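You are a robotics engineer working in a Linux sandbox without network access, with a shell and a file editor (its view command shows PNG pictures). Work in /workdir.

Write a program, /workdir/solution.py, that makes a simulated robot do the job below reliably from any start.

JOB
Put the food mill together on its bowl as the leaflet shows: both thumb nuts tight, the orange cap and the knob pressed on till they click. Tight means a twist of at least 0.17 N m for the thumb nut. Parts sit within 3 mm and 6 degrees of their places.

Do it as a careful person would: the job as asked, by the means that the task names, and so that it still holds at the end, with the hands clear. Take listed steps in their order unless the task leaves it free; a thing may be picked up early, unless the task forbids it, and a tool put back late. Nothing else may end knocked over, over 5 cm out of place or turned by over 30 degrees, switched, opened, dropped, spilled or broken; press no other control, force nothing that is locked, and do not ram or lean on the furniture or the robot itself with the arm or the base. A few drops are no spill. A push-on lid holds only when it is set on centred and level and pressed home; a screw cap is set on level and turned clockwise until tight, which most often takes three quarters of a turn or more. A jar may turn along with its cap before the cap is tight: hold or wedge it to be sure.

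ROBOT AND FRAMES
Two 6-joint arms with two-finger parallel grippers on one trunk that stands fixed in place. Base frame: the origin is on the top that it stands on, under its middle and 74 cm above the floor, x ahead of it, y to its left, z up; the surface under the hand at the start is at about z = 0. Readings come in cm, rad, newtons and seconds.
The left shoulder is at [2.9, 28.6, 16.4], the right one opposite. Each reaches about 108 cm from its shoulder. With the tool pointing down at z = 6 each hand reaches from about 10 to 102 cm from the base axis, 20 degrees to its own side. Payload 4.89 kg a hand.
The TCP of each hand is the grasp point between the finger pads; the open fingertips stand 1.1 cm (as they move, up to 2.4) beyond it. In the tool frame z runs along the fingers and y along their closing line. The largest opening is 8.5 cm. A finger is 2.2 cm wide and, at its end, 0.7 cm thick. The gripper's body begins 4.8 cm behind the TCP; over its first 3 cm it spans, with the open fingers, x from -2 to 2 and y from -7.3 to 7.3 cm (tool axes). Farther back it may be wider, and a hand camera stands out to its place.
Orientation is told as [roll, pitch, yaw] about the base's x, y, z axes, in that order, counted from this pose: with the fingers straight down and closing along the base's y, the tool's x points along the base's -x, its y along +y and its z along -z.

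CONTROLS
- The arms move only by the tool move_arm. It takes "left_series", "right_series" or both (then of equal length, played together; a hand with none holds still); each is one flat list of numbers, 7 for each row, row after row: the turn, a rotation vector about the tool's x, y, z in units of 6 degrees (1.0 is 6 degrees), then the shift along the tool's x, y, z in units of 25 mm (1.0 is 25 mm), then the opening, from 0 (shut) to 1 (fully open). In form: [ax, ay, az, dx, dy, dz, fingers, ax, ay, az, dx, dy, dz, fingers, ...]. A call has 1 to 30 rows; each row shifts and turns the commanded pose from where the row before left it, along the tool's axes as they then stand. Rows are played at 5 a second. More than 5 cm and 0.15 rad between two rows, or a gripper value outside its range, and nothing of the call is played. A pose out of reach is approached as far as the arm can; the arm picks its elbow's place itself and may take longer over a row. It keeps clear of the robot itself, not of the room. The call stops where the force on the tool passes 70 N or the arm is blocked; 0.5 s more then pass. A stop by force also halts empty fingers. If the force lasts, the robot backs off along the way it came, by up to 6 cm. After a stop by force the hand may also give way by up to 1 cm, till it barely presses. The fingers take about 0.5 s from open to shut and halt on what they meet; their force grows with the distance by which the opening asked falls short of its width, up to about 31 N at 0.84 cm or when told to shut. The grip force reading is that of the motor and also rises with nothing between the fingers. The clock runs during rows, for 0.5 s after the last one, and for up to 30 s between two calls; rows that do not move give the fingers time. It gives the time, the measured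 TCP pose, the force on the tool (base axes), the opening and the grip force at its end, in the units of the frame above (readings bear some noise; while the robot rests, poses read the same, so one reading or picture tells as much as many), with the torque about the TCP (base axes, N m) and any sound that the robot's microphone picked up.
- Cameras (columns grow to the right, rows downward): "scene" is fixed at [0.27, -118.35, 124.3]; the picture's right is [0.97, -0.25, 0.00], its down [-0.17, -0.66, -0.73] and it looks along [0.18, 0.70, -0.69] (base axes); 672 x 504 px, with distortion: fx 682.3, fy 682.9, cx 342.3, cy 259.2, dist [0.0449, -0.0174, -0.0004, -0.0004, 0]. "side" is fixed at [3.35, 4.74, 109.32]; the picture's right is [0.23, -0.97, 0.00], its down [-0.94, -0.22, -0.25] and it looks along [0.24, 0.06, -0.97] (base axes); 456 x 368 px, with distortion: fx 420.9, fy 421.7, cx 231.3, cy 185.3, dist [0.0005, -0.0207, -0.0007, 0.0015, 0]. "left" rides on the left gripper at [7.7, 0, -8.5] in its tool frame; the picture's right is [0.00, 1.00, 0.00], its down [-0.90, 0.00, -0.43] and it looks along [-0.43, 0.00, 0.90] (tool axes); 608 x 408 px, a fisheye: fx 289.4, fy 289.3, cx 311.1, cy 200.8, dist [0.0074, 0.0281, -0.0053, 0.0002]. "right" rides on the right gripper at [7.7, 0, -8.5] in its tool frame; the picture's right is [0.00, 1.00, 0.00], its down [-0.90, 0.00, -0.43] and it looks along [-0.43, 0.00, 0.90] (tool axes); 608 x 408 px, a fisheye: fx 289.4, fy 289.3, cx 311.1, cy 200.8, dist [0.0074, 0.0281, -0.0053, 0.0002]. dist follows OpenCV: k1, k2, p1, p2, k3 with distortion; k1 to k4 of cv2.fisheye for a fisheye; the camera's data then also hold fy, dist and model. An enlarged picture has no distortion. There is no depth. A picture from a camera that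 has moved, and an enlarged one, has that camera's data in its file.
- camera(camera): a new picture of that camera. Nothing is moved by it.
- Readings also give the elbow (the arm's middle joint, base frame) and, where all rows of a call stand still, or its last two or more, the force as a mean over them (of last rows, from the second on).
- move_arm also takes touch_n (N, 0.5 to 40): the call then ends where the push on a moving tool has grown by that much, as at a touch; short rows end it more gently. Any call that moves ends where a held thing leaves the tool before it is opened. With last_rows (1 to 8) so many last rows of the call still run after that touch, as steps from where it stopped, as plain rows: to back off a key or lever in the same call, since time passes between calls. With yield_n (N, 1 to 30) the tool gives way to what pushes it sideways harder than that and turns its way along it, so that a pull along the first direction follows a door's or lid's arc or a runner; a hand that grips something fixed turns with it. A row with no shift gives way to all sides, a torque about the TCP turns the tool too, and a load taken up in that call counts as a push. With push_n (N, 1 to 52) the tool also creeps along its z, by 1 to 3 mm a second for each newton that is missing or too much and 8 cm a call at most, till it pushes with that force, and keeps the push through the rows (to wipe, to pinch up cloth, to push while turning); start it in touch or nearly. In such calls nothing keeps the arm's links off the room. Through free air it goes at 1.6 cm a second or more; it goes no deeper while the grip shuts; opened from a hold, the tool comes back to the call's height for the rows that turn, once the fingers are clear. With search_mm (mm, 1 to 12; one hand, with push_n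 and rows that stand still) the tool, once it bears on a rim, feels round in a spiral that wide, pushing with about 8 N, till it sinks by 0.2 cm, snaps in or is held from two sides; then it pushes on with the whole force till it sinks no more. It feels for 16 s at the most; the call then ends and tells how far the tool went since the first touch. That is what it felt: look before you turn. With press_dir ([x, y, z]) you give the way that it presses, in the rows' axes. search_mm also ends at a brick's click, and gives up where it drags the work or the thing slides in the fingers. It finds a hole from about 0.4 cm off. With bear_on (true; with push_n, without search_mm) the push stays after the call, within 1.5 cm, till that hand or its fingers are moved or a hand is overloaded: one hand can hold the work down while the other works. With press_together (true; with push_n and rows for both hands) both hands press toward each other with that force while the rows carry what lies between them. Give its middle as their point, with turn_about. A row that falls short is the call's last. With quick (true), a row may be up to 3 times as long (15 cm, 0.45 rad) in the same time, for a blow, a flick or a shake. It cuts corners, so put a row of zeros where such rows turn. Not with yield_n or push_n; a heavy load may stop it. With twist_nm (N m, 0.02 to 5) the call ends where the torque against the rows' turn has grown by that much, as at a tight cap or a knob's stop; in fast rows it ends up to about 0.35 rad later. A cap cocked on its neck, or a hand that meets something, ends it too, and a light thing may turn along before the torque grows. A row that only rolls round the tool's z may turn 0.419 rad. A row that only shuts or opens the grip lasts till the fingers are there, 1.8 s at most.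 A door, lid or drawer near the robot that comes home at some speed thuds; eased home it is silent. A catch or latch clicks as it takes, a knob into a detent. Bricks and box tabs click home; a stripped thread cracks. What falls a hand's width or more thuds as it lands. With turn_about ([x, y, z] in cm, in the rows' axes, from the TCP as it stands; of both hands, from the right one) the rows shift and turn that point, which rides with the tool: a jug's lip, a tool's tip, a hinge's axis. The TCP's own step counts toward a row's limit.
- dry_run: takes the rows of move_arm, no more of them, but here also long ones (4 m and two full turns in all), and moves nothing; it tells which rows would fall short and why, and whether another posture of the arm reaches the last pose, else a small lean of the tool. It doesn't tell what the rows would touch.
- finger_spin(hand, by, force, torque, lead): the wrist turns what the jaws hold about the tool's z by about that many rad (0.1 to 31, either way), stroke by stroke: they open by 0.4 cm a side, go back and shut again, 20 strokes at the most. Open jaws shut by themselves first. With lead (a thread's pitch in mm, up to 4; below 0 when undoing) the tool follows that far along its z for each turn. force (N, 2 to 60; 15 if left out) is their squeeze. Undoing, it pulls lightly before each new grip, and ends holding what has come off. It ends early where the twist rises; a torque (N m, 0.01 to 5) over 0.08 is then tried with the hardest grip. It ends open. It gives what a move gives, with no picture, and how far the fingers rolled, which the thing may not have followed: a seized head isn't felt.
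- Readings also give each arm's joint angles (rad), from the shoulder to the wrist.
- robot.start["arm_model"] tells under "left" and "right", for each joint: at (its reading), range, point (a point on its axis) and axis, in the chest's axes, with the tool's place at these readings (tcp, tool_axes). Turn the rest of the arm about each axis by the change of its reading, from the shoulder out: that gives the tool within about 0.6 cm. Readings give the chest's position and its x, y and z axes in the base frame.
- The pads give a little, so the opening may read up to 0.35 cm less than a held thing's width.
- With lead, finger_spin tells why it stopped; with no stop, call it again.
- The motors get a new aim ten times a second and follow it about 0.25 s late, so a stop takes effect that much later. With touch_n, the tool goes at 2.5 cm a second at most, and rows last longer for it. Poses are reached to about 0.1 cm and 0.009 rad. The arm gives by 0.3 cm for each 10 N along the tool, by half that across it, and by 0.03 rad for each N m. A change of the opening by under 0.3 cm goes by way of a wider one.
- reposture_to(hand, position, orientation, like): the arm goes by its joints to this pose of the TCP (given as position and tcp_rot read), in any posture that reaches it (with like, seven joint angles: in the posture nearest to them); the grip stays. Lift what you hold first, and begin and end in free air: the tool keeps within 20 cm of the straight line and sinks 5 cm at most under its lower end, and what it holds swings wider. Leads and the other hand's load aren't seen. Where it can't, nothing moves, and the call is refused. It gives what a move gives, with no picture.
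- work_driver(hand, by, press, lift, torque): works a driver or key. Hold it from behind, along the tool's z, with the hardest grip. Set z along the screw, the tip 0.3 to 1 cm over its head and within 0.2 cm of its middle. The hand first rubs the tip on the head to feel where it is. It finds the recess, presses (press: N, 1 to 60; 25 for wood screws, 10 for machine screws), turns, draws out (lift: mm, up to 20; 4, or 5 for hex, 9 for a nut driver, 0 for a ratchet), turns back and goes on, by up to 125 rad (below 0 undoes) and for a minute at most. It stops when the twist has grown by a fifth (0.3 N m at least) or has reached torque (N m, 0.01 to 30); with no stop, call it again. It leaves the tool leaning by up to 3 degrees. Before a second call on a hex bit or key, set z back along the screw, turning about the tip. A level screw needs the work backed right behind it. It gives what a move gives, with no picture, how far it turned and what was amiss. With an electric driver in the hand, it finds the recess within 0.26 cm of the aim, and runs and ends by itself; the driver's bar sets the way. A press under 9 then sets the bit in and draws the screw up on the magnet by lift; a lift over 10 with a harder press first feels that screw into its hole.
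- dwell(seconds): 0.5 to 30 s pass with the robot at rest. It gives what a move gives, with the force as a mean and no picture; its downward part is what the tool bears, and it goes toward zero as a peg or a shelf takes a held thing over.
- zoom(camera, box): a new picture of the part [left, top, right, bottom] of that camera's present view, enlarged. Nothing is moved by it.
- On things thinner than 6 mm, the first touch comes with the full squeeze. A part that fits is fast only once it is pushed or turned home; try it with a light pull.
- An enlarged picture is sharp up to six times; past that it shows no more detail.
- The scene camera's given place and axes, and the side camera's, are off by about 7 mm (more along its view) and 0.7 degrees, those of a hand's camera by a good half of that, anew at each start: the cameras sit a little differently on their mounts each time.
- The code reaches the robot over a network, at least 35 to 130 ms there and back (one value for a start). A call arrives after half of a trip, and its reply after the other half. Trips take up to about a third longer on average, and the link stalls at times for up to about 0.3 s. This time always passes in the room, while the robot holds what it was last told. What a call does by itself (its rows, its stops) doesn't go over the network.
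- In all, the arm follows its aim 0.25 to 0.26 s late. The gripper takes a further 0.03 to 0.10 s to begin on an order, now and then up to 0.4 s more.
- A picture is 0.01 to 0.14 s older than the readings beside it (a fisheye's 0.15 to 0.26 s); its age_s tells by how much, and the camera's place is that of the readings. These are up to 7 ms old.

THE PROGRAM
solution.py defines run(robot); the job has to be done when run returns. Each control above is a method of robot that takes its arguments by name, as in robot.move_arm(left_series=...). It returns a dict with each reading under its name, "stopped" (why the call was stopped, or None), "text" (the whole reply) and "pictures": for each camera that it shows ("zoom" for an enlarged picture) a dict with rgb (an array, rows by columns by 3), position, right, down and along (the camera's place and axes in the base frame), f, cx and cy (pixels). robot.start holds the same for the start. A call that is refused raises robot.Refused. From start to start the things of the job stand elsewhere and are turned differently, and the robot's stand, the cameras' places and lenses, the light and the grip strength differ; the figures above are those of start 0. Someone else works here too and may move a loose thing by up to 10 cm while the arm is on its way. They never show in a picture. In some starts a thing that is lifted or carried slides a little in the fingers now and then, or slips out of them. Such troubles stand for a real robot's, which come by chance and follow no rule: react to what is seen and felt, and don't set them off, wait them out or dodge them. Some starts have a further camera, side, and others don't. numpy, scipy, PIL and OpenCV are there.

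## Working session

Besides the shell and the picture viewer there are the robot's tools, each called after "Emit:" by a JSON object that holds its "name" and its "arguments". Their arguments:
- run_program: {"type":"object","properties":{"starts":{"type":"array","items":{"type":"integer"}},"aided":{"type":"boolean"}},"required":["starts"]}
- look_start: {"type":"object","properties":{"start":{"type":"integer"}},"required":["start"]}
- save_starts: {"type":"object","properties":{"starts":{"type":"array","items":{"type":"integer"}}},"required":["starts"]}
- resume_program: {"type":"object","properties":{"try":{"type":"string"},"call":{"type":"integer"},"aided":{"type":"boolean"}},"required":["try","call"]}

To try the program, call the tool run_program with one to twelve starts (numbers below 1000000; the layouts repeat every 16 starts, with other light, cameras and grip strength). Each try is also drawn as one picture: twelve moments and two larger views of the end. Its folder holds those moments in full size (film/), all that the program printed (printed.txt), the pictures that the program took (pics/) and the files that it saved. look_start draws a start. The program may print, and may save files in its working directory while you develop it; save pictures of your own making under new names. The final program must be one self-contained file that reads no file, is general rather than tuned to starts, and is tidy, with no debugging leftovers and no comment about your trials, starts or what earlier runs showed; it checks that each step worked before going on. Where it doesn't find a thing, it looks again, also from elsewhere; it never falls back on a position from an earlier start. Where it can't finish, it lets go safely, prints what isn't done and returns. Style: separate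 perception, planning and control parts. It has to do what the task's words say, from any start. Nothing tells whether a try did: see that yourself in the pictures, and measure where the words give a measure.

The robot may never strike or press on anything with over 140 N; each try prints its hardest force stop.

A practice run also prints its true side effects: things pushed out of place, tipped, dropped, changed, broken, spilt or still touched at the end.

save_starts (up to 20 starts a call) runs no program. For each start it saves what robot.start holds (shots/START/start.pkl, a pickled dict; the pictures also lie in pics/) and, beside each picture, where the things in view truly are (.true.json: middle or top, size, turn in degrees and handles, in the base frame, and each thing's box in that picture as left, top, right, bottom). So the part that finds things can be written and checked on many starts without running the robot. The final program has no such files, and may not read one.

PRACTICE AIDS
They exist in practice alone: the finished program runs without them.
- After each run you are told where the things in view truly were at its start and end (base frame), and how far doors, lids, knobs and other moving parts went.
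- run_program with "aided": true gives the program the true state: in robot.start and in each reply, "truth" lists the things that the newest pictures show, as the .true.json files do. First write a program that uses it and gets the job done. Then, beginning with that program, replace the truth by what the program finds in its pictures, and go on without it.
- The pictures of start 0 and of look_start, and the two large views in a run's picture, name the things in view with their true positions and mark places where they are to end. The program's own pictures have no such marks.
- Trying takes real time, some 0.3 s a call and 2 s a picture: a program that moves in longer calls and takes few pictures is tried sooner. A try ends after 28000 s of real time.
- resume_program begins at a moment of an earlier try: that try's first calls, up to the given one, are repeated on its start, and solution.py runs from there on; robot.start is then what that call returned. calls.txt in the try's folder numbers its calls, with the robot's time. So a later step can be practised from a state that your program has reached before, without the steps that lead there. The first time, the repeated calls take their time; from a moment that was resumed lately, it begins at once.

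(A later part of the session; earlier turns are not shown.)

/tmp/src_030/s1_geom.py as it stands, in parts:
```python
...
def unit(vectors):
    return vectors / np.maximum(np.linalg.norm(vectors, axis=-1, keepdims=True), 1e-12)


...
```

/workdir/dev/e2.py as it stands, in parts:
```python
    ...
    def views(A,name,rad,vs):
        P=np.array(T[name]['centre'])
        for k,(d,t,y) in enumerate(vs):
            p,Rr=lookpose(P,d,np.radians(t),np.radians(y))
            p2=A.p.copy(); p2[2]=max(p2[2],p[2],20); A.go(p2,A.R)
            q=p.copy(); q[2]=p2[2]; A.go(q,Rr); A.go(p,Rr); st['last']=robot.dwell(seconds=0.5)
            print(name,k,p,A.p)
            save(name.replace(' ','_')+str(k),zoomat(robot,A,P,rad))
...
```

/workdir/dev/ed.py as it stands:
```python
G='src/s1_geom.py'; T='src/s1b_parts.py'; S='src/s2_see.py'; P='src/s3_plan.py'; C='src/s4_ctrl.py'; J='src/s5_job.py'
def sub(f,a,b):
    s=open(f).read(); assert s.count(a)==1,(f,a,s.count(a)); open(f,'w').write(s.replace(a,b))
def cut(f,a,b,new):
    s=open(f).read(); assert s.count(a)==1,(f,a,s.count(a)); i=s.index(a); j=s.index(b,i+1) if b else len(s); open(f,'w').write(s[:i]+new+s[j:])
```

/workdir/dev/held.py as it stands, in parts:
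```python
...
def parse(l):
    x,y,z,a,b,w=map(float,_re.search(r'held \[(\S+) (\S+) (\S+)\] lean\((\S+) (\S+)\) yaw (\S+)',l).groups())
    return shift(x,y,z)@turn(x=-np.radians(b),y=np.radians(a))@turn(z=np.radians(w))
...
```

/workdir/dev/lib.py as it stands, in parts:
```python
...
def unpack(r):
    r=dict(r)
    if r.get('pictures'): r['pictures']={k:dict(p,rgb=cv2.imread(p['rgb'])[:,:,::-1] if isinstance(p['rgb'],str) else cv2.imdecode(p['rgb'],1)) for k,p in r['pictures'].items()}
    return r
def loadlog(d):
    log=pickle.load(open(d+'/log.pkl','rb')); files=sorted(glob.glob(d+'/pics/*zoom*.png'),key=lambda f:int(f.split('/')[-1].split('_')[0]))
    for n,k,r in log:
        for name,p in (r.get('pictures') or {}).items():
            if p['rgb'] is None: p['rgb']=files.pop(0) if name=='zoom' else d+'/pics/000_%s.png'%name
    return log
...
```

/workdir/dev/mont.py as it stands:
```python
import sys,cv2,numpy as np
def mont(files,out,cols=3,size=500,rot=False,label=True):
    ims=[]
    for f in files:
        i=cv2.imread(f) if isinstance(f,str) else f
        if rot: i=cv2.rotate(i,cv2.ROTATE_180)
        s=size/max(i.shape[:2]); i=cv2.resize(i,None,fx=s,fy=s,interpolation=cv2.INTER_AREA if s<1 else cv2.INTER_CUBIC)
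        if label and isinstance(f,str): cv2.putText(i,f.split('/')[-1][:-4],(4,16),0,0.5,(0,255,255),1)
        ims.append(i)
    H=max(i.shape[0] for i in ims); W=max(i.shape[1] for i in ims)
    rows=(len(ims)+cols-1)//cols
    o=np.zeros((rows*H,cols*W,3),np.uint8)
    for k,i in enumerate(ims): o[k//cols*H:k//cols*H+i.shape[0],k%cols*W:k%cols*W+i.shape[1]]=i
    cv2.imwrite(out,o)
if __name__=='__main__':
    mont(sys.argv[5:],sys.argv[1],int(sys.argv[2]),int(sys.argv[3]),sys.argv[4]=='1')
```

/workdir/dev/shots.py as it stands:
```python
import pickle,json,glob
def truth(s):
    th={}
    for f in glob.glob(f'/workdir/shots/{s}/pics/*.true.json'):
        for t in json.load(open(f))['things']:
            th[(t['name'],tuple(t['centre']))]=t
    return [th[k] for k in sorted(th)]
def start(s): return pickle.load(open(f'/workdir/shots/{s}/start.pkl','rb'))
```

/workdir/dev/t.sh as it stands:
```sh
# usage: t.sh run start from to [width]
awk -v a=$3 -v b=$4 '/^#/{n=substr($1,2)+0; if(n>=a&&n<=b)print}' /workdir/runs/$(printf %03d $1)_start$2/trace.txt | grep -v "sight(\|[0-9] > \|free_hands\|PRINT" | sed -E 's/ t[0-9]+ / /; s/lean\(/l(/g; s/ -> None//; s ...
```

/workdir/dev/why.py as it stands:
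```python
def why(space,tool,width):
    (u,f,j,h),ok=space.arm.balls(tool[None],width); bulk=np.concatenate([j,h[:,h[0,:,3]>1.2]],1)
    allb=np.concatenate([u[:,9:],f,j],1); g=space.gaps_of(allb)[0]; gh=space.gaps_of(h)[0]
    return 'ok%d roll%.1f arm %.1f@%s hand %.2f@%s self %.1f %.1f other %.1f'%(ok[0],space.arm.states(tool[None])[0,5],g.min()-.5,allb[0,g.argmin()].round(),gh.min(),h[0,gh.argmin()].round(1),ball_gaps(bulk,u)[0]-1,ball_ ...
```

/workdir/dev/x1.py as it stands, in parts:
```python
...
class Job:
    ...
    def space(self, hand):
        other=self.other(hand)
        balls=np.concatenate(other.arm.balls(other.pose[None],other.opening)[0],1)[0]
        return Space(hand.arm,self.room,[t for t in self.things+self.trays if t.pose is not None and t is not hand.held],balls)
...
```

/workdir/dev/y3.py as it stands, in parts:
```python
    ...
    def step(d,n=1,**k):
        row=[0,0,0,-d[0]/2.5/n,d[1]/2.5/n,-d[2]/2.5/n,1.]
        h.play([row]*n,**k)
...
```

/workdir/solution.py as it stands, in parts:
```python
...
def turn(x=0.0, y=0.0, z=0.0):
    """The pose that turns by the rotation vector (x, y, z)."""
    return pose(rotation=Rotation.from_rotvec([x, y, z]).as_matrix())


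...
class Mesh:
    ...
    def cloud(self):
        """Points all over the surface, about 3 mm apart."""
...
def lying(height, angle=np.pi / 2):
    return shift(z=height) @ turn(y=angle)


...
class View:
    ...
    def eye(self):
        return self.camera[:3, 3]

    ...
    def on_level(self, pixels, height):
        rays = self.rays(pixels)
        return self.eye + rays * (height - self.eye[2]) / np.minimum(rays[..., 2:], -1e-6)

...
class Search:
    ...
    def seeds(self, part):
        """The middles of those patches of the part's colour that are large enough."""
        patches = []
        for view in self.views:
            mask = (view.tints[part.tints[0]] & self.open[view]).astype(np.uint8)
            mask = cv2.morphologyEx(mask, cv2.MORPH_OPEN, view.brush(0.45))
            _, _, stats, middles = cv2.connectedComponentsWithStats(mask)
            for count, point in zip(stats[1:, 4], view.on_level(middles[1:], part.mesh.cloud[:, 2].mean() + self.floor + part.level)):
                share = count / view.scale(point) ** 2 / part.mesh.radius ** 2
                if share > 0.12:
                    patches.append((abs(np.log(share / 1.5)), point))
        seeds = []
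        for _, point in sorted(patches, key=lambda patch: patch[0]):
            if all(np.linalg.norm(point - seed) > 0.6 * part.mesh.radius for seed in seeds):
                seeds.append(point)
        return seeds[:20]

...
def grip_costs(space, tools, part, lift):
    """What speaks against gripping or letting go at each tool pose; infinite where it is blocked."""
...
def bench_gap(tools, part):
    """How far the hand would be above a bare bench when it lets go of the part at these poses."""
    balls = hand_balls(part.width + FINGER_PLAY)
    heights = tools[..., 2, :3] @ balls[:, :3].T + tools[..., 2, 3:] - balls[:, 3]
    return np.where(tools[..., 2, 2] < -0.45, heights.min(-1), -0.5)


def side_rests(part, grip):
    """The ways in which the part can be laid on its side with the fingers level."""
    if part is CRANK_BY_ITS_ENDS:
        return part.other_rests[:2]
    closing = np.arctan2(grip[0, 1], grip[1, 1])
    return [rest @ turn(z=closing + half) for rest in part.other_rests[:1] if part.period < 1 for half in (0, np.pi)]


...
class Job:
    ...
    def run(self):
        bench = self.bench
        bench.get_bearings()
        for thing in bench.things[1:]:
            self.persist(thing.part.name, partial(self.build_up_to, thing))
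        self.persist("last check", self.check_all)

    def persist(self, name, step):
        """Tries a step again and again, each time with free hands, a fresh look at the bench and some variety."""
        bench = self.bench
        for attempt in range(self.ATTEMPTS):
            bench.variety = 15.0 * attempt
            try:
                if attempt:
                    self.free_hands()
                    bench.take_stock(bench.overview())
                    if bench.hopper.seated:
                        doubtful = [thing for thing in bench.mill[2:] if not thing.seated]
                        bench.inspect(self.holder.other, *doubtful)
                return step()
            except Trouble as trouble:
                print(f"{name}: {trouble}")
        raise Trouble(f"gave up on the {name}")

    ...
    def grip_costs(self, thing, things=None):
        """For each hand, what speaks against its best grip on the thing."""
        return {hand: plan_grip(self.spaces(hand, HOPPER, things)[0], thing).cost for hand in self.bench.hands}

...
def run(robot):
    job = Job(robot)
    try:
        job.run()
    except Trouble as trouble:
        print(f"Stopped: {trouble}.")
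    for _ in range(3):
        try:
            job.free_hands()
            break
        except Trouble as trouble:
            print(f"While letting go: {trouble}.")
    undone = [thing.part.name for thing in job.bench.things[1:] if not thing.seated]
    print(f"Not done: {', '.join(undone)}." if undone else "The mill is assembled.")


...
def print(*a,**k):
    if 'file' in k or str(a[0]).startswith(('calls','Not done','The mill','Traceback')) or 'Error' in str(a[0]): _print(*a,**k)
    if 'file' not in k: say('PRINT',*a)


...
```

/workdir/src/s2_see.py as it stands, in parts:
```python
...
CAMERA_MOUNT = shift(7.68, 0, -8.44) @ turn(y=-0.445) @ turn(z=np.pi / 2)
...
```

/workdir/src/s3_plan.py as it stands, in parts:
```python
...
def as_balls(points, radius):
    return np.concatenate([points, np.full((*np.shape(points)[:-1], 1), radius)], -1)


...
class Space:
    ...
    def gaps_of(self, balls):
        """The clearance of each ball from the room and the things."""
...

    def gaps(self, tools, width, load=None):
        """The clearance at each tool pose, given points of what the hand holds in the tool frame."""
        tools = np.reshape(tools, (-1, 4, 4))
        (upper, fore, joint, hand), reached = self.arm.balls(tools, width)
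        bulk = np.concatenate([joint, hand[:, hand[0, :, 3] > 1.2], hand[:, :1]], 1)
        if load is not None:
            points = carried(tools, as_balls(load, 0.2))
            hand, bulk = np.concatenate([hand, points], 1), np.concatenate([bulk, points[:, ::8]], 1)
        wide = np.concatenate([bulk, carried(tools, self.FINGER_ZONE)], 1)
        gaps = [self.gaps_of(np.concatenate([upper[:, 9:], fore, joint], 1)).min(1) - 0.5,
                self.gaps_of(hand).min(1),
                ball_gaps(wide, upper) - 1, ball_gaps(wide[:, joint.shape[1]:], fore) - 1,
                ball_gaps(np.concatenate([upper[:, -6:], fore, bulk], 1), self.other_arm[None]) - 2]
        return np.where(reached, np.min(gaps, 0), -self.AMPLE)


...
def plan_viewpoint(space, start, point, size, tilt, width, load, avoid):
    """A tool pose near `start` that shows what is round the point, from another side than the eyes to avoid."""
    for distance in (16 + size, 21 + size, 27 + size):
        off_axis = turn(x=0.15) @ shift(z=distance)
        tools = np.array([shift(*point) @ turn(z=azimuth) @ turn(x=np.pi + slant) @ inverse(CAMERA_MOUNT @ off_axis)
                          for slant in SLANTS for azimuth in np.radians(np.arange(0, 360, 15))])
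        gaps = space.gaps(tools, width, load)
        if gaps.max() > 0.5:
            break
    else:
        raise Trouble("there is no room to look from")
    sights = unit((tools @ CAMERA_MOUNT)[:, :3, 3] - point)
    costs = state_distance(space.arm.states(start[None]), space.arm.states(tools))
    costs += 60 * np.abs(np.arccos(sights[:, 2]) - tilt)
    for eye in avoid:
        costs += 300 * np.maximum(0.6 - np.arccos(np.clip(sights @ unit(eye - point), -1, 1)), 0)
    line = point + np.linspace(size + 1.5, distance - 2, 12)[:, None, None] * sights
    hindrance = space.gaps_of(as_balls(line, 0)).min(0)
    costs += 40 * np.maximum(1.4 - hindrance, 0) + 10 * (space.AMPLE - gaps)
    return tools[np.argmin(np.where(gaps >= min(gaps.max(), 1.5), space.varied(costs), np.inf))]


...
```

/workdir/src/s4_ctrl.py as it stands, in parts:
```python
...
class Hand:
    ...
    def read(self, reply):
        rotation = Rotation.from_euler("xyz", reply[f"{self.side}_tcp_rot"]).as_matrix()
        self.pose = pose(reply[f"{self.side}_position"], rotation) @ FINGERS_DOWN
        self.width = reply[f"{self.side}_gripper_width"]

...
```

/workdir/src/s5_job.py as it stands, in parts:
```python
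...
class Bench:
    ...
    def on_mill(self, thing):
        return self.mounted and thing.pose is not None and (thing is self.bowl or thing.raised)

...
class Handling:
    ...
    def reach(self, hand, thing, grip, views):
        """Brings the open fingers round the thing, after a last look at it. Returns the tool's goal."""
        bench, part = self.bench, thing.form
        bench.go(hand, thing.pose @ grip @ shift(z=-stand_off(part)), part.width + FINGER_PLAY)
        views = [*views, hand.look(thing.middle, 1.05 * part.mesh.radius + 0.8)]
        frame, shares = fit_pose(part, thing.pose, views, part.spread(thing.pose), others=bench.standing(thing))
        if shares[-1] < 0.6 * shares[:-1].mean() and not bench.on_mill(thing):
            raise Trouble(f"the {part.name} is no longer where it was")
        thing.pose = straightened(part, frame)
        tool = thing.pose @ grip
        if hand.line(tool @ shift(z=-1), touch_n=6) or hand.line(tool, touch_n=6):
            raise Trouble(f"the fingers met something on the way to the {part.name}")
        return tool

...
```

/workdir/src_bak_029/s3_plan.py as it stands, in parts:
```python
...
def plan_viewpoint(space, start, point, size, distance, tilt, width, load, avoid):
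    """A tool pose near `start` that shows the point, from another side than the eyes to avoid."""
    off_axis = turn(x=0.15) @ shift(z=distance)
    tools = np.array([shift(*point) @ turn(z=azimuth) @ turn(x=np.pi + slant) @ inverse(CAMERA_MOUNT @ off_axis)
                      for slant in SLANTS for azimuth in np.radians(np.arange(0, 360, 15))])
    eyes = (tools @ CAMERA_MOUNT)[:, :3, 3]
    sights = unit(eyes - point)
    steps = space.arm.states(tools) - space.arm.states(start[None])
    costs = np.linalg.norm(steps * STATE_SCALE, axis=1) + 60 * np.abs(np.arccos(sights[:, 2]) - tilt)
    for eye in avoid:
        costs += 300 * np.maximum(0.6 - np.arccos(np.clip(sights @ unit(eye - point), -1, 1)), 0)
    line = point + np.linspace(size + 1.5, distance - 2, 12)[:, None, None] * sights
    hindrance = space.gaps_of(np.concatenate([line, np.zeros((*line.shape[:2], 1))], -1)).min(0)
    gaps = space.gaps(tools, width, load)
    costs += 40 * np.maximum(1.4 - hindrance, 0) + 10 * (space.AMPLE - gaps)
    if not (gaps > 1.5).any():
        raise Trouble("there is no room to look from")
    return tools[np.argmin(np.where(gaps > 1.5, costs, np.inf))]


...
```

```bash
cd /workdir; cat dev/sim.py | head -150; cat dev/plan1.py | head -40; bash dev/t.sh 36 61 180 200 190; bash dev/t.sh 36 61 590 680 190 | tail -12
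```

```text
"""Kinematic stand-in for the robot with perfect perception, to test the planner and the logic."""
exec(open('/workdir/dev/plan1.py').read().split('if __name__')[0]); exec(open('/workdir/dev/why.py').read())
import traceback,os
NL=int(os.environ.get('NL',14))
class W: pass
def near(part,frame):
    m=apply(frame,part.mesh.middle); c=[t for t in W.true if t.part.name==part.name]
    t=min(c,key=lambda t:np.linalg.norm(t.middle-m)); return t,np.linalg.norm(t.middle-m)
def like(t,guess):
    """true pose, with the symmetry nearest to the guess"""
    p=t.part.period or 0.02; ks=[t.pose@turn(z=k) for k in np.arange(0,6.28,p)]
    return min(ks,key=lambda f:np.abs(f-guess).sum())
def noisy(f,part,s=0.04): return shift(*W.rng.normal(size=3)*s)@f
def fit_pose(part,guess,views,spread,reach=.4,others=(),basis=None):
    t,d=near(part,guess)
    return (noisy(like(t,guess),part),np.full(len(views),.8)) if d<1.3 else (guess,np.full(len(views),.1))
def fit_mount(bowl,views): return CAMERA_MOUNT,W.true[0].pose.copy(),.8
class Search:
    def __init__(s,views,room,known=(),floor=0,thorough=0): s.known=list(known); s.floor=floor
    def candidates(s,part,n): return [(.8,noisy(t.pose,part)) for t in W.true if t.part is part and np.linalg.norm(t.middle-n)<3]
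    def agreement(s,*a): return .9
    def find(s,things,near_=None):
        used=[near(k.part,k.pose)[0] for k in s.known]
        for th in things:
            c=[t for t in W.true if t.part is th.part and t not in used and t.raised==(s.floor>0)]
            th.pose=noisy(c[0].pose,th.part,.12) if c else None; used+=c[:1]
Room.measure=lambda s,v:s.__dict__.update(back=W.room.back,left=W.room.left,leaflet=W.room.leaflet)
Optics.balance=lambda s,v:None
class V: pass
def look(h,point,radius,pause=.5,at_load=False):
    v=V(); v.tool=h.pose; v.eye=(h.pose@CAMERA_MOUNT)[:3,3]; v.optics=h.optics; W.pics+=1; W.calls+=1+bool(pause); return v
Hand.look=look
def log(*a): W.out.append(' '.join(map(str,a)))
def print(*a,**k):
    if k: return __builtins__.print(*a,**k)
    log('P:',*a)
def tspace(h,skip=()):
    return Space(h.arm,W.room,[t for t in W.true if t not in skip and t not in W.held.values()],np.concatenate(h.other.balls))
def drop_spot(t,centre,reach,rest):
    others=np.concatenate([apply(o.pose,o.part.mesh.cloud) for o in W.true if o is not t]); 
    solid=np.concatenate([(lambda c:c[c[:,2]>.55] if o.part in TRAYS else c[c[:,2]<5 if t.part.mesh.high[2]<4 else c[:,2]<99])(apply(o.pose,o.part.mesh.cloud)) for o in W.true if o is not t])
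    tree=cKDTree(solid[:,:2])
    for k in range(3000):
        p=centre[:2]+W.rng.uniform(-1,1,2)*(reach+k/200); f=upright([*p,0],W.rng.uniform(0,6.28))@rest; c=apply(f,t.part.mesh.cloud[::5])
        if tree.query(c[:,:2])[0].min()>1.0 and c[:,0].max()<W.room.back-22 and c[:,0].min()>10 and c[:,1].min()>-45 and c[:,1].max()<W.room.left-5:
            for o in W.true[-2:]:
                if (np.abs(apply(inverse(o.pose),f[:3,3])[:2])<o.part.mesh.high[:2]).all(): f=shift(z=.4)@f
            return f
    return t.pose
def floor_of(h,t):
    """height of the held thing's origin at which it touches"""
    job=W.job; b=job.bench; th=h.held or W.nut
    host=near(th.host.part,th.host.pose)[0] if th.host.pose is not None else None
    if host is not None:
        seat=host.pose@th.seat
        if np.linalg.norm(seat[:2,3]-t.pose[:2,3])<.6: return seat[2,3]+(.55 if t.part is NUT else 0)
    return t.pose[2,3]-apply(t.pose,t.part.mesh.cloud)[:,2].min()
def play(h,tools,**o):
    W.calls+=-(-len(tools)//30); W.rows+=len(tools); b=W.job.bench
    for a,c in zip([h.pose,*tools],tools):
        s=inverse(a)@c
        assert np.linalg.norm(s[:3,3])<5 and np.linalg.norm(turn_vector(s))<(.419 if np.linalg.norm(turn_vector(s)[:2])<.01 else .15),'row too long'
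    t=W.held.get(h); caller=traceback.extract_stack(limit=4); names=[f.name for f in caller]
    if abs(h.opening-h.width)>.01:
        if h.opening>h.width or not t and h not in W.grips:
            W.held.pop(h,None); W.grips.pop(h,None); t=None; h.width=max(h.opening,0); 
            if h.opening<.1:
                for x in W.true[:-2]:
                    q=apply(inverse(h.pose)@x.pose,x.part.mesh.cloud); m=(abs(q[:,0])<1.1)&(abs(q[:,1])<W.last.get(h,4)/2)&(q[:,2]<fingertip(x.form.width))&(q[:,2]>-3)
                    if m.sum()>1:
                        h.width=max(np.ptp(q[m,1]),.3)
                        if 'hold_handle' in names: W.grips[h]=x
                        else:
                            x.pose=h.pose@shift(y=-(q[m,1].max()+q[m,1].min())/2)@inverse(h.pose)@x.pose
                            t=W.held[h]=x; W.at[h]=inverse(h.pose)@x.pose; W.slip[h]=W.rng.random()<W.pslip
                        break
            W.last[h]=h.width
    stopped=None; poses=[]
    if 'push_n' in o:
        if not t: b.sounds.append('snap')
        h.pose=tools[-1]; 
        if t: t.pose=h.pose@W.at[h]; W.threaded=True
        return None
    if 'thread_takes' in names: return 'touch'
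    if 'feel_down' in names and not t: return 'touch'
    for tool in tools:
        if t:
            t.pose=tool@W.at[h]
            if 'feel_down' in names and t.pose[2,3]<(z:=floor_of(h,t)):
                tool=shift(z=z-t.pose[2,3])@tool; t.pose=tool@W.at[h]; stopped='touch'
        poses.append(tool)
        if stopped: break
    if len(tools)>3 or 'line' in names:
        sp=tspace(h,[x for x in W.true if x is W.true[0] or x.raised] if 'slide_mill' in names else ()); g=sp.gaps(np.array(poses),h.width,apply(W.at[h],t.part.mesh.landmarks) if t and 'follow' in names else None)
        if g.min()<(0 if 'follow' in names else -.2): log('HIT %.1f'%g.min(),names[:3],h.side,why(sp,poses[g.argmin()],h.width))
    if h in W.grips and 'slide_mill' in names:
        m=poses[-1]@inverse(h.pose); mill=[x for x in W.true if x is W.true[0] or x.raised]
        for x in mill: x.pose=m@x.pose
        log('slide',W.true[0].middle.round(1),'%.0f'%np.degrees(yaw_of(W.true[1].pose)))
    h.pose=shift(*W.rng.normal(size=3)*.03)@poses[-1] if np.abs(poses[-1]-h.pose).max()>1e-6 and not stopped else poses[-1]
    if t: t.pose=h.pose@W.at[h]
    if t and W.slip[h] and W.rng.random()<.5 and ('pick' in names or 'follow' in names) and 'set_opening' not in names:
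        rests=[np.eye(4),*t.part.other_rests]; k=W.rng.integers(len(rests)); log('slip',t.part.name,k)
        t.pose=drop_spot(t,t.middle,5,rests[k]); del W.held[h]; h.width=0; h.check_grip({})
    return stopped
Hand.play=play
def spin(h,by,torque):
    t=W.held.pop(h,None) or near(NUT,h.pose)[0]; t.pose[2,3]=12.8; h.width=h.opening=3.55; W.calls+=1
    g=tspace(h,[t]).gaps(h.arm.tools(np.array([[*h.pose[:3,3],0,0,r] for r in SPIN_ROLLS])),3.6)
    if g.min()<-.3: log('spin gap %.1f'%g.min())
    return True
Hand.spin=spin
_reach=Handling.reach
def reach(s,h,th,g,v):
    if W.rng.random()<W.pmove and not s.bench.on_mill(th):
        t=near(th.part,th.pose)[0]
        if lean_of(t.pose)<.2: t.pose=drop_spot(t,t.middle,7,np.eye(4)); log('moved',t.part.name)
    return _reach(s,h,th,g,v)
Handling.reach=reach
_pg=plan_grip
def plan_grip(space,thing,straight=False):
    r=_pg(space,thing,straight); pitches=(0,) if straight else None
    if os.environ.get('V')=='2' and not np.isfinite(r.cost):
        g,_=grips_on(thing.part,pitches or (PITCHES if lean_of(thing.pose)<1 else (45,-45,60,-60,90,-90,115,-115)),True); tl=(thing.pose@g).reshape(-1,4,4)
        gp=np.min([space.gaps(tl@shift(z=-k),thing.part.width+FINGER_PLAY) for k in (0,stand_off(thing.part))],0); k=gp.argmax()
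        log('nogrip',show(thing.pose),'%.2f'%gp[k],why(space,tl[k],thing.part.width+FINGER_PLAY))
    return r
_pr=plan_rests
def plan_rests(space,taken,grip,near):
    if os.environ.get('V'): log('rests',taken.part.name,show(grip),show(taken.pose),bench_gap(grip,taken.form),near.round())
    return _pr(space,taken,grip,near)
def which_way_round(part,frame,views,others): return frame
_route=plan_route
def plan_route(*a):
    t=time.time()
    try: return _route(*a)
    except Trouble as e:
        log('route:',e,[f.name for f in traceback.extract_stack(limit=5)][:3],why(a[0],a[1],a[3]),'->',why(a[0],a[2],a[3])); raise
    finally:
        if time.time()-t>4: log('slow route %.0f'%(time.time()-t))
_pv=plan_viewpoint
def plan_viewpoint(space,start,point,*a):
    try: return _pv(space,start,point,*a)
    except Trouble:
        log('view:',point.round(),space.arm.base,[f.name for f in traceback.extract_stack(limit=5)][:3],[show(h.pose) for h in W.job.bench.hands]); raise
_put=Job.put_on
def put_on(j,th):
    if os.environ.get('PLANT') and th.part in (SLEEVE,NUT,CRANK,CAP,KNOB) and th not in W.planted and W.rng.random()<.6:
        W.planted.append(th); t=near(th.part,th.pose)[0]; rests=[np.eye(4),*t.part.other_rests]; k=W.rng.integers(len(rests))
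        a=W.rng.uniform(0,6.28); t.pose=drop_spot(t,W.true[0].middle+8*np.array([np.cos(a),np.sin(a),0]),1,rests[k]); th.pose=t.pose.copy()
exec(open('/workdir/dev/lib.py').read())
def fake(s):
    rb=Replay(loadlog([d for d in SURVEYS if int(d[-2:])%16==s%16][0])); job=Job(rb); b=job.bench; tr=truths(s)
    if s%16==9:
        lg=pickle.load(open('/workdir/runs/029_start25/log.pkl','rb')); T={}
        for n,k,r in lg[:50]:
            for name in {t['name'] for t in r.get('truth') or []}:
                new=[t for t in r['truth'] if t['name']==name]
                if len(new)>=len(T.get(name,[])): T[name]=new
        tr=[(NAMES[n],tpose(t)) for n,ts in T.items() if n in NAMES for t in ts]
    for t in b.things+b.trays:
        ps=[p for q,p in tr if q is t.part]; t.pose=ps[-1 if t is b.things[7] else 0] if ps else None
    tray=b.trays[1].pose; b.room.back,b.room.left=tray[0,3]+36,tray[1,3]+90; b.room.clutter=0
    t=[t for t in shots.truth(s%16) if 'leaflet' in t['name']][0]; b.room.leaflet=upright([*t['centre'][:2],0],np.radians(t['yaw']+90))@shift(x=-9.65)
    b.room.right=min(t.middle[1]-t.part.mesh.radius for t in b.standing())-9
    for h in b.hands: h.pose=b.parking(h)
    return job
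if __name__=="__main__":
  for s in map(int,sys.argv[1:]):
    job=fake(s); b=job.bench; t0=time.time(); job.choose_layout(); out=[]
    head='%d t%.0f %s yaw %.0f grip %d'%(s%16,time.time()-t0,job.holder.side,np.degrees(job.mill_yaw),np.argmin([abs(g-job.handle_grip).sum() for g in HANDLE_GRIPS]))
    for t in b.things[1:]:
        c,h,tr=min(((lambda x:(x.cost,h,x))(job.transfer(h,t)) for h in job.workers(t)),key=lambda e:e[0])
        o='%s %s%.0f'%(t.part.name.split()[-1][:4],h.side[0],c)
        if not np.isfinite(c): o+='(stage %s)'%['%.0f'%plan_grip(job.spaces(h,HOPPER)[0],t).cost for h in b.hands]
        out.append(o); t.pose=job.seat_of(t); t.seated=True
    print(head,' '.join(out),'t%.0f'%(time.time()-t0),flush=True)
#181 follow_trays(left,hopper)  94.2 err[-0.14 0.03 0.07] dyaw0.2 tilt0.0 |  -89.8 err[-0.01 0.20 -0.05] dyaw0.2 tilt0.0
#184 locate(left,hopper) -> . hopper [11.34 25.44 -0.05] l(0.0 0.0) yaw 135.9 err[0.05 0.02 -0.09] dyaw-0.1 tilt0.0 sc0.74
#195 watch_load(left) -> True w0.52 held [11.20 25.20 2.97] l(0.1 1.0) yaw 136.0 err[0.01 0.06 0.18] dyaw1.0 tilt1.0
#195 pick w0.52 held [11.20 25.20 2.97] l(0.1 1.0) yaw 136.0 err[0.01 0.06 0.18] dyaw1.0 tilt1.0
#196 STOPPED move_arm stopped in row 10 (left hand): the held thing left the tool; the commanded pose is now the measured one
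#196 ! line_up(left,[13.72 11.60 5.20] l(-0.0 -0.0) yaw -10.0) the hopper slipped out of the fingers
#196 ! put_on(hopper) the hopper slipped out of the fingers
#663 take_stock(.) room 69.0 72.5 -46.0
#669 inspect(left) -> . hopper [13.75 11.68 5.20] l(0.0 0.0) yaw -9.3 err[-0.01 -0.03 -0.04] dyaw0.7 tilt0.0 sc0.74
#677 ! inspect(left,thumb nut) the thumb nut is not on the mill
#677 ! return_to(thumb nut) the thumb nut is not on the mill
#677 ! put_on(thumb nut) the thumb nut is not on the mill
```

```bash
cd /workdir; cp -r src /tmp/src_036; cat > /tmp/e.py <<'E'
exec(open('dev/ed.py').read())
sub(P,'''    def gaps(self, tools, width, load=None):''','''    def sight_gaps(self, point, size, eyes):
        """The clearance of the lines of sight from each eye to a thing of that size at the point."""
        lines = np.linspace(point + (size + 1.5) * unit(eyes - point), eyes, 30)
        return self.gaps_of(as_balls(lines, 0)).min(0)

    def gaps(self, tools, width, load=None):''')
sub(P,'''    sights = unit((tools @ CAMERA_MOUNT)[:, :3, 3] - point)
''','''    eyes = (tools @ CAMERA_MOUNT)[:, :3, 3]
    sights = unit(eyes - point)
''')
sub(P,'''    line = point + np.linspace(size + 1.5, distance - 2, 12)[:, None, None] * sights
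    hindrance = space.gaps_of(as_balls(line, 0)).min(0)
    costs += 40 * np.maximum(1.4 - hindrance, 0) + 10 * (space.AMPLE - gaps)
''','''    hindrance = np.maximum(1.4 - space.sight_gaps(point, size, eyes), 0)
    costs += 40 * hindrance + 300 * np.maximum(hindrance - 0.6, 0) + 10 * (space.AMPLE - gaps)
''')
sub(J,'''        if shares[-1] < 0.6 * shares[:-1].mean() and not bench.on_mill(thing):
''','''        in_sight = bench.space(hand).sight_gaps(thing.middle, part.mesh.radius, views[-1].eye) > 0.6
        if shares[-1] < 0.6 * shares[:-1].mean() and in_sight and not bench.on_mill(thing):
''')
E
python3 /tmp/e.py; grep -n "def unit" -A4 src/s1_geom.py; grep -n "cloud" src/s1_geom.py; sed -n 150,200p dev/sim.py; ls runs | head -60 | tr '\n' ' '
```

```text
62:def unit(vectors):
63-    return vectors / np.maximum(np.linalg.norm(vectors, axis=-1, keepdims=True), 1e-12)
64-
65-
66-def wrap(angle, period=2 * np.pi):
171:    def cloud(self):
183:        chosen, apart = [], np.full(len(self.cloud), np.inf)
185:            chosen.append(self.cloud[np.argmax(apart)])
186:            apart = np.minimum(apart, np.linalg.norm(self.cloud - chosen[-1], axis=1))
        a=W.rng.uniform(0,6.28); t.pose=drop_spot(t,W.true[0].middle+8*np.array([np.cos(a),np.sin(a),0]),1,rests[k]); th.pose=t.pose.copy()
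        log('plant',t.part.name,k,(t.middle-W.true[0].middle)[:2].round(1))
    W.planted.append(th)
    return _put(j,th)
Job.put_on=put_on
def scatter(rng):
    small=[t for t in W.true[3:11] if t.part is not BRIDGE]; placed=[t for t in W.true if t not in small and t is not W.true[0]]
    for t in [W.true[0],*small]:
        rims=cKDTree(np.concatenate([(lambda c:c[c[:,2]>.55])(apply(o.pose,o.part.mesh.cloud)) for o in placed if o.part in TRAYS])[:,:2])
        rest=cKDTree(np.concatenate([apply(o.pose,o.part.mesh.cloud) for o in placed if o.part not in TRAYS])[:,:2])
        for k in range(5000):
            p=rng.uniform([19,2],[38,18]) if t.part is BOWL else rng.uniform([11,-37],[W.room.back-13,23])
            f=upright([*p,0],rng.uniform(0,6.28))@(shift(z=.066)@turn(y=.12) if t.part is CRANK else np.eye(4)); c=apply(f,t.part.mesh.cloud)
            l=apply(inverse(W.room.leaflet),c); inside=[(np.abs(apply(inverse(o.pose),f[:3,3])[:2])<o.part.mesh.high[:2]).all() for o in W.true[-2:]]
            if inside[0] or ((l[:,0]>-3)&(abs(l[:,1])<25)).any() or ((c[:,0]<10.5)&(abs(c[:,1])<7.5)).any(): continue
            if t.part is BOWL and (inside[1] or c[:,0].max()>W.room.back-28): continue
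            if rims.query(c[:,:2])[0].min()>(2 if t.part is BOWL else .15) and rest.query(c[:,:2])[0].min()>2.5 and np.linalg.norm(p-W.true[0].pose[:2,3])>6*(t.part is not BOWL): break
        t.pose=shift(z=.4*inside[1])@f; placed.append(t)
def simulate(s,seed,pslip,pmove):
    global RANDOM
    RANDOM=np.random.default_rng(0)
    src=fake(s); W.true=src.bench.things+src.bench.trays; W.room=src.bench.room; W.room.right=-60
    W.rng=np.random.default_rng(seed*100+s); W.out=[]; W.planted=[]; W.held={}; W.grips={}; W.at={}; W.slip={}; W.last={}; W.pics=W.calls=W.rows=0; W.pslip,W.pmove=pslip,pmove
    if s>=100: scatter(np.random.default_rng(s))
    elif pmove and W.rng.random()<.3: W.true[0].pose=drop_spot(W.true[0],W.true[0].middle,7,np.eye(4)); log('bowl',W.true[0].middle.round())
    rb=src.bench.left.robot; job=W.job=Job(rb); t0=time.time(); _J=globals()['Job']
    globals()['Job']=lambda r:job
    try: run(rb)
    except Exception: log(traceback.format_exc()[-400:])
    globals()['Job']=_J
    __builtins__.print('== %d/%d calls %d pics %d rows %d cpu %.0f %s %.0f'%(s,seed,W.calls,W.pics,W.rows,time.time()-t0,job.holder and job.holder.side,np.degrees(job.mill_yaw or 0)),*[l[:420] for l in W.out if 'assembled' not in l][:NL],W.out[-1][:80] if len(W.out)>NL else '',sep='\n  ',flush=True)
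if __name__=='__main__':
    seed,ps,pm=int(sys.argv[1]),float(sys.argv[2]),float(sys.argv[3])
    for s in sys.argv[4:]: simulate(int(s),seed,ps,pm)
002_start0 003_start0 004_start0 006_start0 007_start0 008_start0 009_start0 010_start0 011_start0 012_start0 013_start0 014_start0 015_start0 016_start0 017_start0 018_start0 019_start0 020_start0 021_start0 022_start0 023_start37 023_start41 023_start45 023_start46 024_start32 024_start33 024_start34 024_start35 024_start36 024_start38 024_start39 024_start40 024_start42 024_start43 024_start44 024_start47 025_start0 026_start0 028_start17 029_start18 029_start19 029_start20 029_start21 029_start22 029_start23 029_start24 029_start25 029_start26 029_start27 029_start28 029_start29 030_start48 030_start49 030_start50 030_start51 030_start52 030_start53 030_start54 030_start55 030_start56 
```

```bash
cd /workdir; cp /tmp/src_036/*.py src/; cat > /tmp/e.py <<'E'
exec(open('dev/ed.py').read())
sub(P,'''    def gaps(self, tools, width, load=None):''','''    def hides(self, point, size, eyes):
        """For each eye, whether a thing is in its line of sight to what has that size and is at the point."""
        lines = np.linspace(point + (size + 1.5) * unit(eyes - point), eyes, 30)
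        return np.isfinite(self.tree.query(lines, distance_upper_bound=0.7)[0]).any(0)

    def gaps(self, tools, width, load=None):''')
sub(P,'''    sights = unit((tools @ CAMERA_MOUNT)[:, :3, 3] - point)
''','''    eyes = (tools @ CAMERA_MOUNT)[:, :3, 3]
    sights = unit(eyes - point)
''')
sub(P,'''    costs += 40 * np.maximum(1.4 - hindrance, 0) + 10 * (space.AMPLE - gaps)
''','''    costs += 40 * np.maximum(1.4 - hindrance, 0) + 150 * space.hides(point, size, eyes) + 10 * (space.AMPLE - gaps)
''')
sub(J,'''        if shares[-1] < 0.6 * shares[:-1].mean() and not bench.on_mill(thing):
''','''        may_be_hidden = bench.on_mill(thing) or bench.space(hand).hides(thing.middle, part.mesh.radius, views[-1].eye)
        if shares[-1] < 0.6 * shares[:-1].mean() and not may_be_hidden:
''')
sub('dev/lib.py',"rgb=cv2.imread(p['rgb'])[:,:,::-1] if isinstance","rgb=(cv2.imread(p['rgb'])[:,:,::-1] if __import__('os').path.exists(p['rgb']) else np.zeros((408,608,3),np.uint8)) if isinstance")
sub('dev/lib.py',"p['rgb']=files.pop(0) if name","p['rgb']=(files.pop(0) if files else 'none') if name")
E
python3 /tmp/e.py; export OMP_NUM_THREADS=1; time PLANT=1 NL=10 timeout 500 python3 dev/sim.py 1 0 0 0 1
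```

```text
== 0/1 calls 558 pics 153 rows 2121 cpu 44 left 170
  slow route 8
  plant crank 1 [ 7.4 -6.5]
  HIT -0.2 ['set_down', 'feel_down', 'line'] right ok1 roll1.2 arm 2.5@[  9. -26.  28.   5.] hand -0.25@[47.9  6.   0.1  0.4] self 24.1 17.2 other 30.1
  plant orange cap 0 [ 2.5 -8.2]
  
== 1/1 calls 710 pics 178 rows 3026 cpu 75 left 160
  plant sleeve 1 [9.3 3.1]
  plant thumb nut 1 [-8.2 -3.8]
  slide [22.8  7.1  3.5] 160
  slide [28.5 12.7  3.5] 160
  slide [28.5 12.7  3.5] 160
  slide [22.7  7.   3.5] 160
  plant thumb nut 0 [ 8.1 -1.7]
  plant crank 0 [ 4.3 -7.2]
  plant orange cap 1 [8.4 0.6]
  slide [22.7  7.   3.5] 160
  P: The mill is assembled.
real	1m59.201s
user	1m54.740s
sys	0m4.057s
```

```bash
cd /workdir; grep -h "PRINT" runs/0{29,30,31,32,33,34}_*/trace.txt | sed -E 's/^#[0-9]+ t[0-9]+ PRINT //' | sort | uniq -c | sort -rn | head -50; grep -l "not where it was" runs/0{29,30,31,32,33,34,36}_*/trace.txt
```

```text
     54 while freeing the hands: there is no room to set the bridge bar down
     34 The mill is assembled.
     28 thumb nut: it does not get tight
     15 paddle: it cannot be gripped
     12 thumb nut: the thumb nut slipped out of the fingers
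     11 thumb nut: it cannot be gripped
     10 thumb nut: the mill is not where it was
     10 Stopped: gave up on the thumb nut.
      9 thumb nut: the thumb nut is no longer where it was
      9 bridge bar: it cannot be gripped
      7 thumb nut: the left arm fell short
      7 crank: the fingers met something on the way to the crank
      7 crank: it does not go down to its seat
      6 thumb nut: there is no room to look from
      6 thumb nut: there is no clear way for the arm
      6 crank: the right arm fell short
      6 crank: the crank slipped out of the fingers
      6 crank: the crank is not on the mill
      6 While letting go: the left arm fell short.
      6 Not done: thumb nut, thumb nut, crank, orange cap, knob.
      5 orange cap: the orange cap slipped out of the fingers
      5 hopper: it cannot be gripped
      5 bridge bar: the bridge bar slipped out of the fingers
      4 sleeve: the sleeve is no longer where it was
      4 sieve disc: the sieve disc slipped out of the fingers
      4 sieve disc: the sieve disc is no longer where it was
      4 hopper: the hopper slipped out of the fingers
      4 Not done: thumb nut, crank, orange cap, knob.
      3 while freeing the hands: there is no clear way for the arm
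      3 sleeve: the sleeve slipped out of the fingers
      3 orange cap: the orange cap is no longer where it was
      3 knob: the right arm fell short
      3 knob: the left arm fell short
      3 crank: the crank does not sit in its place
      3 bridge bar: it was not found
      3 Stopped: gave up on the crank.
      3 Stopped: gave up on the bridge bar.
      3 Not done: crank, orange cap, knob.
      3 Not done: bridge bar, thumb nut, thumb nut, crank, orange cap, knob.
      2 sleeve: it cannot be gripped
      2 paddle: the paddle slipped out of the fingers
      2 knob: the mill is not where it was
      2 knob: the knob slipped out of the fingers
      2 bridge bar: there is no clear way for the arm
      2 bridge bar: it does not go down to its seat
      2 Stopped: gave up on the paddle.
      2 Not done: paddle, sleeve, bridge bar, thumb nut, thumb nut, crank, orange cap, knob.
      1 thumb nut: the thumb nut does not sit in its place
      1 thumb nut: the fingers met something on the way to the thumb nut
      1 thumb nut: the fingers did not close on the thumb nut
runs/029_start22/trace.txt
runs/030_start51/trace.txt
runs/030_start56/trace.txt
```

```bash
cd /workdir; cat src/s1_geom.py; awk 'length>120{print FILENAME": "FNR": "$0}' src/*.py; cat dev/build.py; python3 -m pyflakes --version; python3 -m pycodestyle --version
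```

```text
"""Assembles the food mill on its bowl, as the leaflet shows.

Lengths are in cm, angles in rad, and a pose is a 4 x 4 matrix in the base frame.
The file has five parts: geometry, perception, planning, control and the job.
"""
import copy
import itertools
import re
from contextlib import suppress
from dataclasses import dataclass, replace
from functools import cached_property, partial

import cv2
import numpy as np
from scipy.sparse.csgraph import dijkstra
from scipy.spatial import cKDTree
from scipy.spatial.transform import Rotation


class Trouble(Exception):
    """A step did not work out."""


# =============================================================================
# Geometry: poses, meshes and the parts of the mill
# =============================================================================

UP = np.array([0.0, 0.0, 1.0])
RANDOM = np.random.default_rng(0)


def pose(position=(0, 0, 0), rotation=None):
    matrix = np.eye(4)
    matrix[:3, 3] = position
    if rotation is not None:
        matrix[:3, :3] = rotation
    return matrix


def shift(x=0.0, y=0.0, z=0.0):
    return pose((x, y, z))


def turn(x=0.0, y=0.0, z=0.0):
    """The pose that turns by the rotation vector (x, y, z)."""
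    return pose(rotation=Rotation.from_rotvec([x, y, z]).as_matrix())


def inverse(frame):
    back = frame[:3, :3].T
    return pose(-back @ frame[:3, 3], back)


def apply(frame, points):
    return (frame[:3, :3] @ np.reshape(points, (-1, 3)).T + frame[:3, 3:]).T.reshape(np.shape(points))


def turn_vector(frame):
    return Rotation.from_matrix(frame[:3, :3]).as_rotvec()


def unit(vectors):
    return vectors / np.maximum(np.linalg.norm(vectors, axis=-1, keepdims=True), 1e-12)


def wrap(angle, period=2 * np.pi):
    return (angle + period / 2) % period - period / 2


def yaw_of(frame):
    return np.arctan2(frame[1, 0], frame[0, 0])


def lean_of(frame):
    return np.arccos(np.clip(frame[2, 2], -1, 1))


def upright(position, yaw=0.0):
    return shift(*position) @ turn(z=yaw)


def swung(frame, pivot, angle):
    """The pose after a turn about the upright axis through the pivot."""
    return upright(pivot, angle) @ shift(*-pivot) @ frame


def steps_between(start, goal, stride, swing):
    """Poses on the straight way to the goal, at most so far apart and turned by so much."""
    step = inverse(start) @ goal
    move, spin = step[:3, 3], turn_vector(step)
    count = int(max(np.linalg.norm(move) / stride, np.linalg.norm(spin) / swing)) + 1
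    return [start @ shift(*share * move) @ turn(*share * spin) for share in np.arange(1, count + 1) / count]


def lathe(profile, sides=48, x=0.0, phase=0.0):
    """Vertex grid of an (r, z) profile, listed anticlockwise, spun about an upright axis."""
    angle = phase + 2 * np.pi * np.arange(sides) / sides
    r, z = np.array(profile, float).T[:, :, None]
    return np.stack([x + r * np.cos(angle), r * np.sin(angle), z + 0 * angle], -1)


def rod(radius, foot, top, tip=0.0, **placing):
    """Vertex grid of a cylinder whose upper end may taper."""
    end = [(radius, top - 1.5 * tip), (radius - tip, top)] if tip else [(radius, top)]
    return lathe([(0, foot), (radius, foot), *end, (0, top)], **placing)


def ring(radius, z, **placing):
    return lathe([(radius, z)], **placing)[0]


def tube(inner, outer, foot, top, **placing):
    return lathe([(inner, foot), (outer, foot), (outer, top), (inner, top), (inner, foot)], **placing)


def fluted(grid, flutes, depth):
    angle = np.arctan2(grid[..., 1:2], grid[..., :1])
    return grid * (1 - depth * np.sin(flutes * angle / 2) ** 2 * [1, 1, 0])


def block(xs, ys, zs):
    """Vertex grid of a box, given its three ranges."""
    grid = rod(np.sqrt(0.5), *zs, sides=4, phase=np.pi / 4)
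    return grid * [np.ptp(xs), np.ptp(ys), 1] + [np.mean(xs), np.mean(ys), 0]


def screw_blade(radii, span, heights, thickness, steps=24):
    """Vertex grid of a blade that winds round the z axis."""
    sections = []
    for angle, z in zip(np.linspace(*span, steps + 1), np.linspace(*heights, steps + 1)):
        corners = [(radii[0], z - thickness), (radii[0], z), (radii[1], z), (radii[1], z - thickness)]
        sections.append([(r * np.cos(angle), r * np.sin(angle), h) for r, h in corners])
    grid = np.array(sections)
    first, last = (np.broadcast_to(grid[i].mean(0), (1, 4, 3)) for i in (0, -1))
    return np.concatenate([first, grid, last])


class Mesh:
    """Solids given as vertex grids, with the edges that can show in a picture.

    Marks are the rims of holes in a flat top face, given as closed lines.
    """

    def __init__(self, *grids, marks=()):
        triangles, edges, normals, sharp = [], [], [], []
        for grid in grids:
            beside = np.roll(grid, -1, 1)
            a, b, c, d = grid[:-1], beside[:-1], beside[1:], grid[1:]
            face = unit(np.cross(c - a, d - b))
            triangles += [np.stack(t, -2).reshape(-1, 3, 3) for t in ((a, b, c), (a, c, d))]
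            rings = len(face) if np.allclose(grid[0], grid[-1]) else len(face) - 1
            for start, end, axis, count in ((b, c, 1, len(face)), (c, d, 0, rings)):
                other = np.roll(face, -1, axis)
                convex = (np.cross(face, other) * (end - start)).sum(-1) > 0
                edges.append(np.stack([start, end], -2)[:count])
                normals.append(np.stack([face, other], -2)[:count])
                sharp.append((convex & ((face * other).sum(-1) < 0.55))[:count].ravel())
        for line in marks:
            edges.append(np.stack([line, np.roll(line, -1, 0)], 1))
            normals.append(np.broadcast_to(UP, edges[-1].shape))
            sharp.append(np.ones(len(line), bool))
        self.triangles = np.concatenate(triangles)
        self.edges = np.concatenate([e.reshape(-1, 2, 3) for e in edges])
        self.normals = np.concatenate([n.reshape(-1, 2, 3) for n in normals])
        self.sharp = np.concatenate(sharp)
        self.low, self.high = self.edges.min((0, 1)), self.edges.max((0, 1))
        self.middle = (self.low + self.high) / 2
        self.radius = np.linalg.norm(self.edges - self.middle, axis=-1).max()

    @cached_property
    def cloud(self):
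        """Points all over the surface, about 3 mm apart."""
        a, b, c = self.triangles.transpose(1, 0, 2)
        counts = np.ceil(20 * np.linalg.norm(np.cross(b - a, c - a), axis=1)).astype(int)
        corners = np.repeat(self.triangles, counts, axis=0)
        shares = np.random.default_rng(0).dirichlet([0.6] * 3, len(corners))
        points = np.einsum("nk,nkj->nj", shares, corners)
        return points[np.unique(np.round(points / 0.3), axis=0, return_index=True)[1]]

    @cached_property
    def landmarks(self):
        """Eighty surface points, as far from each other as they can be."""
        chosen, apart = [], np.full(len(self.cloud), np.inf)
        for _ in range(80):
            chosen.append(self.cloud[np.argmax(apart)])
            apart = np.minimum(apart, np.linalg.norm(self.cloud - chosen[-1], axis=1))
        return np.array(chosen)

    def contour(self, eye, spacing):
        """Edge numbers and places along them of evenly spread outline and crease points."""
        facing = np.einsum("ekj,ej->ek", self.normals, eye - self.edges.mean(1)) > 0
        shown = np.flatnonzero((facing[:, 0] != facing[:, 1]) | (facing.all(1) & self.sharp))
        along = self.edges[shown, 1] - self.edges[shown, 0]
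        length = np.linalg.norm(np.cross(along, unit(eye - self.edges[shown, 0])), axis=1)
        ends = np.cumsum(length)
        stations = np.arange(spacing / 2, ends[-1], spacing)
        index = np.searchsorted(ends, stations)
        return shown[index], 1 - (ends[index] - stations) / length[index]
src/s1b_parts.py: 124:     other_rests=(*(lying(1.1, 0.056) @ turn(x=way * np.pi / 2) for way in (1, -1)), lying(1.66, -0.253) @ turn(x=np.pi)))
src/s2_see.py: 318:             for count, point in zip(stats[1:, 4], view.on_level(middles[1:], part.mesh.cloud[:, 2].mean() + self.floor + part.level)):
src/s2_see.py: 422:             for thing, (score, frame) in zip(alike, max(itertools.product(*(options[t.part] for t in alike)), key=worth)):
src/s3_plan.py: 459:     rest = next((rest for rest in (np.eye(4), *side_rests(part, grip)) if bench_gap(rest @ grip, part) > -0.2), as_taken)
src/s5_job.py: 464:                 best = min(best, (cost + min(self.grip_costs(thing, things).values()), goal), key=lambda entry: entry[0])
import glob,sys
src=''.join(open(f).read() for f in sorted(glob.glob('/workdir/src/s*.py')))
if 'final' not in sys.argv:
    src+=open('/workdir/dev/wrap.py').read()+'\nTRACES='+repr(open('/workdir/dev/traces.py').read())+'\n'+open('/workdir/dev/trace.py').read()
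    for f in sys.argv[1:]: src+='\n'+open(f).read()
open('/workdir/solution.py','w').write(src)
compile(src,'solution.py','exec')
python3.13: No module named pyflakes
python3.13: No module named pycodestyle
```

```bash
cd /workdir; grep -l Traceback runs/03*/printed.txt runs/03*/trace.txt; cat > /tmp/e.py <<'E'
exec(open('dev/ed.py').read())
sub(T,'''    other_rests=(*(lying(1.1, 0.056) @ turn(x=way * np.pi / 2) for way in (1, -1)), lying(1.66, -0.253) @ turn(x=np.pi)))
''','''    other_rests=(*(lying(1.1, 0.056) @ turn(x=way * np.pi / 2) for way in (1, -1)),
                 lying(1.66, -0.253) @ turn(x=np.pi)))
''')
sub(S,'''        patches = []
        for view in self.views:
''','''        patches = []
        height = part.mesh.cloud[:, 2].mean() + self.floor + part.level
        for view in self.views:
''')
sub(S,"view.on_level(middles[1:], part.mesh.cloud[:, 2].mean() + self.floor + part.level)","view.on_level(middles[1:], height)")
sub(S,'''            for thing, (score, frame) in zip(alike, max(itertools.product(*(options[t.part] for t in alike)), key=worth)):
''','''            best = max(itertools.product(*(options[thing.part] for thing in alike)), key=worth)
            for thing, (score, frame) in zip(alike, best):
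''')
sub(P,'''    rest = next((rest for rest in (np.eye(4), *side_rests(part, grip)) if bench_gap(rest @ grip, part) > -0.2), as_taken)
''','''    rests = np.eye(4), *side_rests(part, grip)
    rest = next((rest for rest in rests if bench_gap(rest @ grip, part) > -0.2), as_taken)
''')
sub(J,'''                best = min(best, (cost + min(self.grip_costs(thing, things).values()), goal), key=lambda entry: entry[0])
''','''                cost += min(self.grip_costs(thing, things).values())
                best = min(best, (cost, goal), key=lambda entry: entry[0])
''')
sub(G,'''    """A step did not work out."""
''','''    """A step did not work out."""


SETBACKS = (Trouble, ValueError, IndexError)  # the last two where a picture or a plan leaves nothing to work on
''')
sub(J,'''                return step()
            except Trouble as trouble:''','''                return step()
            except SETBACKS as trouble:''')
sub(J,'''        job.run()
    except Trouble as trouble:''','''        job.run()
    except SETBACKS as trouble:''')
sub(J,'''            break
        except Trouble as trouble:''','''            break
        except SETBACKS as trouble:''')
E
python3 /tmp/e.py; python3 dev/build.py final; awk 'length>120' solution.py; python3 - <<'E'
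import ast,re,collections
s=open('/workdir/solution.py').read(); t=ast.parse(s)
words=collections.Counter(re.findall(r'[A-Za-z_]\w*',s))
for n in ast.walk(t):
    names=[]
    if isinstance(n,(ast.FunctionDef,ast.ClassDef)): names=[n.name]
    elif isinstance(n,ast.Name) and isinstance(n.ctx,ast.Store): names=[n.id]
    elif isinstance(n,ast.Attribute) and isinstance(n.ctx,ast.Store): names=[n.attr]
    elif isinstance(n,ast.alias): names=[n.asname or n.name]
    for x in names:
        if words[x]<2: print('unused',x,n.lineno)
for f in ast.walk(t):
    if isinstance(f,ast.FunctionDef):
        st={n.id for n in ast.walk(f) if isinstance(n,ast.Name) and isinstance(n.ctx,ast.Store)}|{a.arg for a in f.args.args}
        ld={n.id for n in ast.walk(f) if isinstance(n,ast.Name) and isinstance(n.ctx,ast.Load)}
        if st-ld-{'_','self'}: print(f.name,st-ld-{'_','self'})
E
wc solution.py; df -h /workdir | tail -1
```

```text
agreement {'count'}
  2327  13565 115168 solution.py
/dev/vda        252G  3.2G   79G   4% /
```

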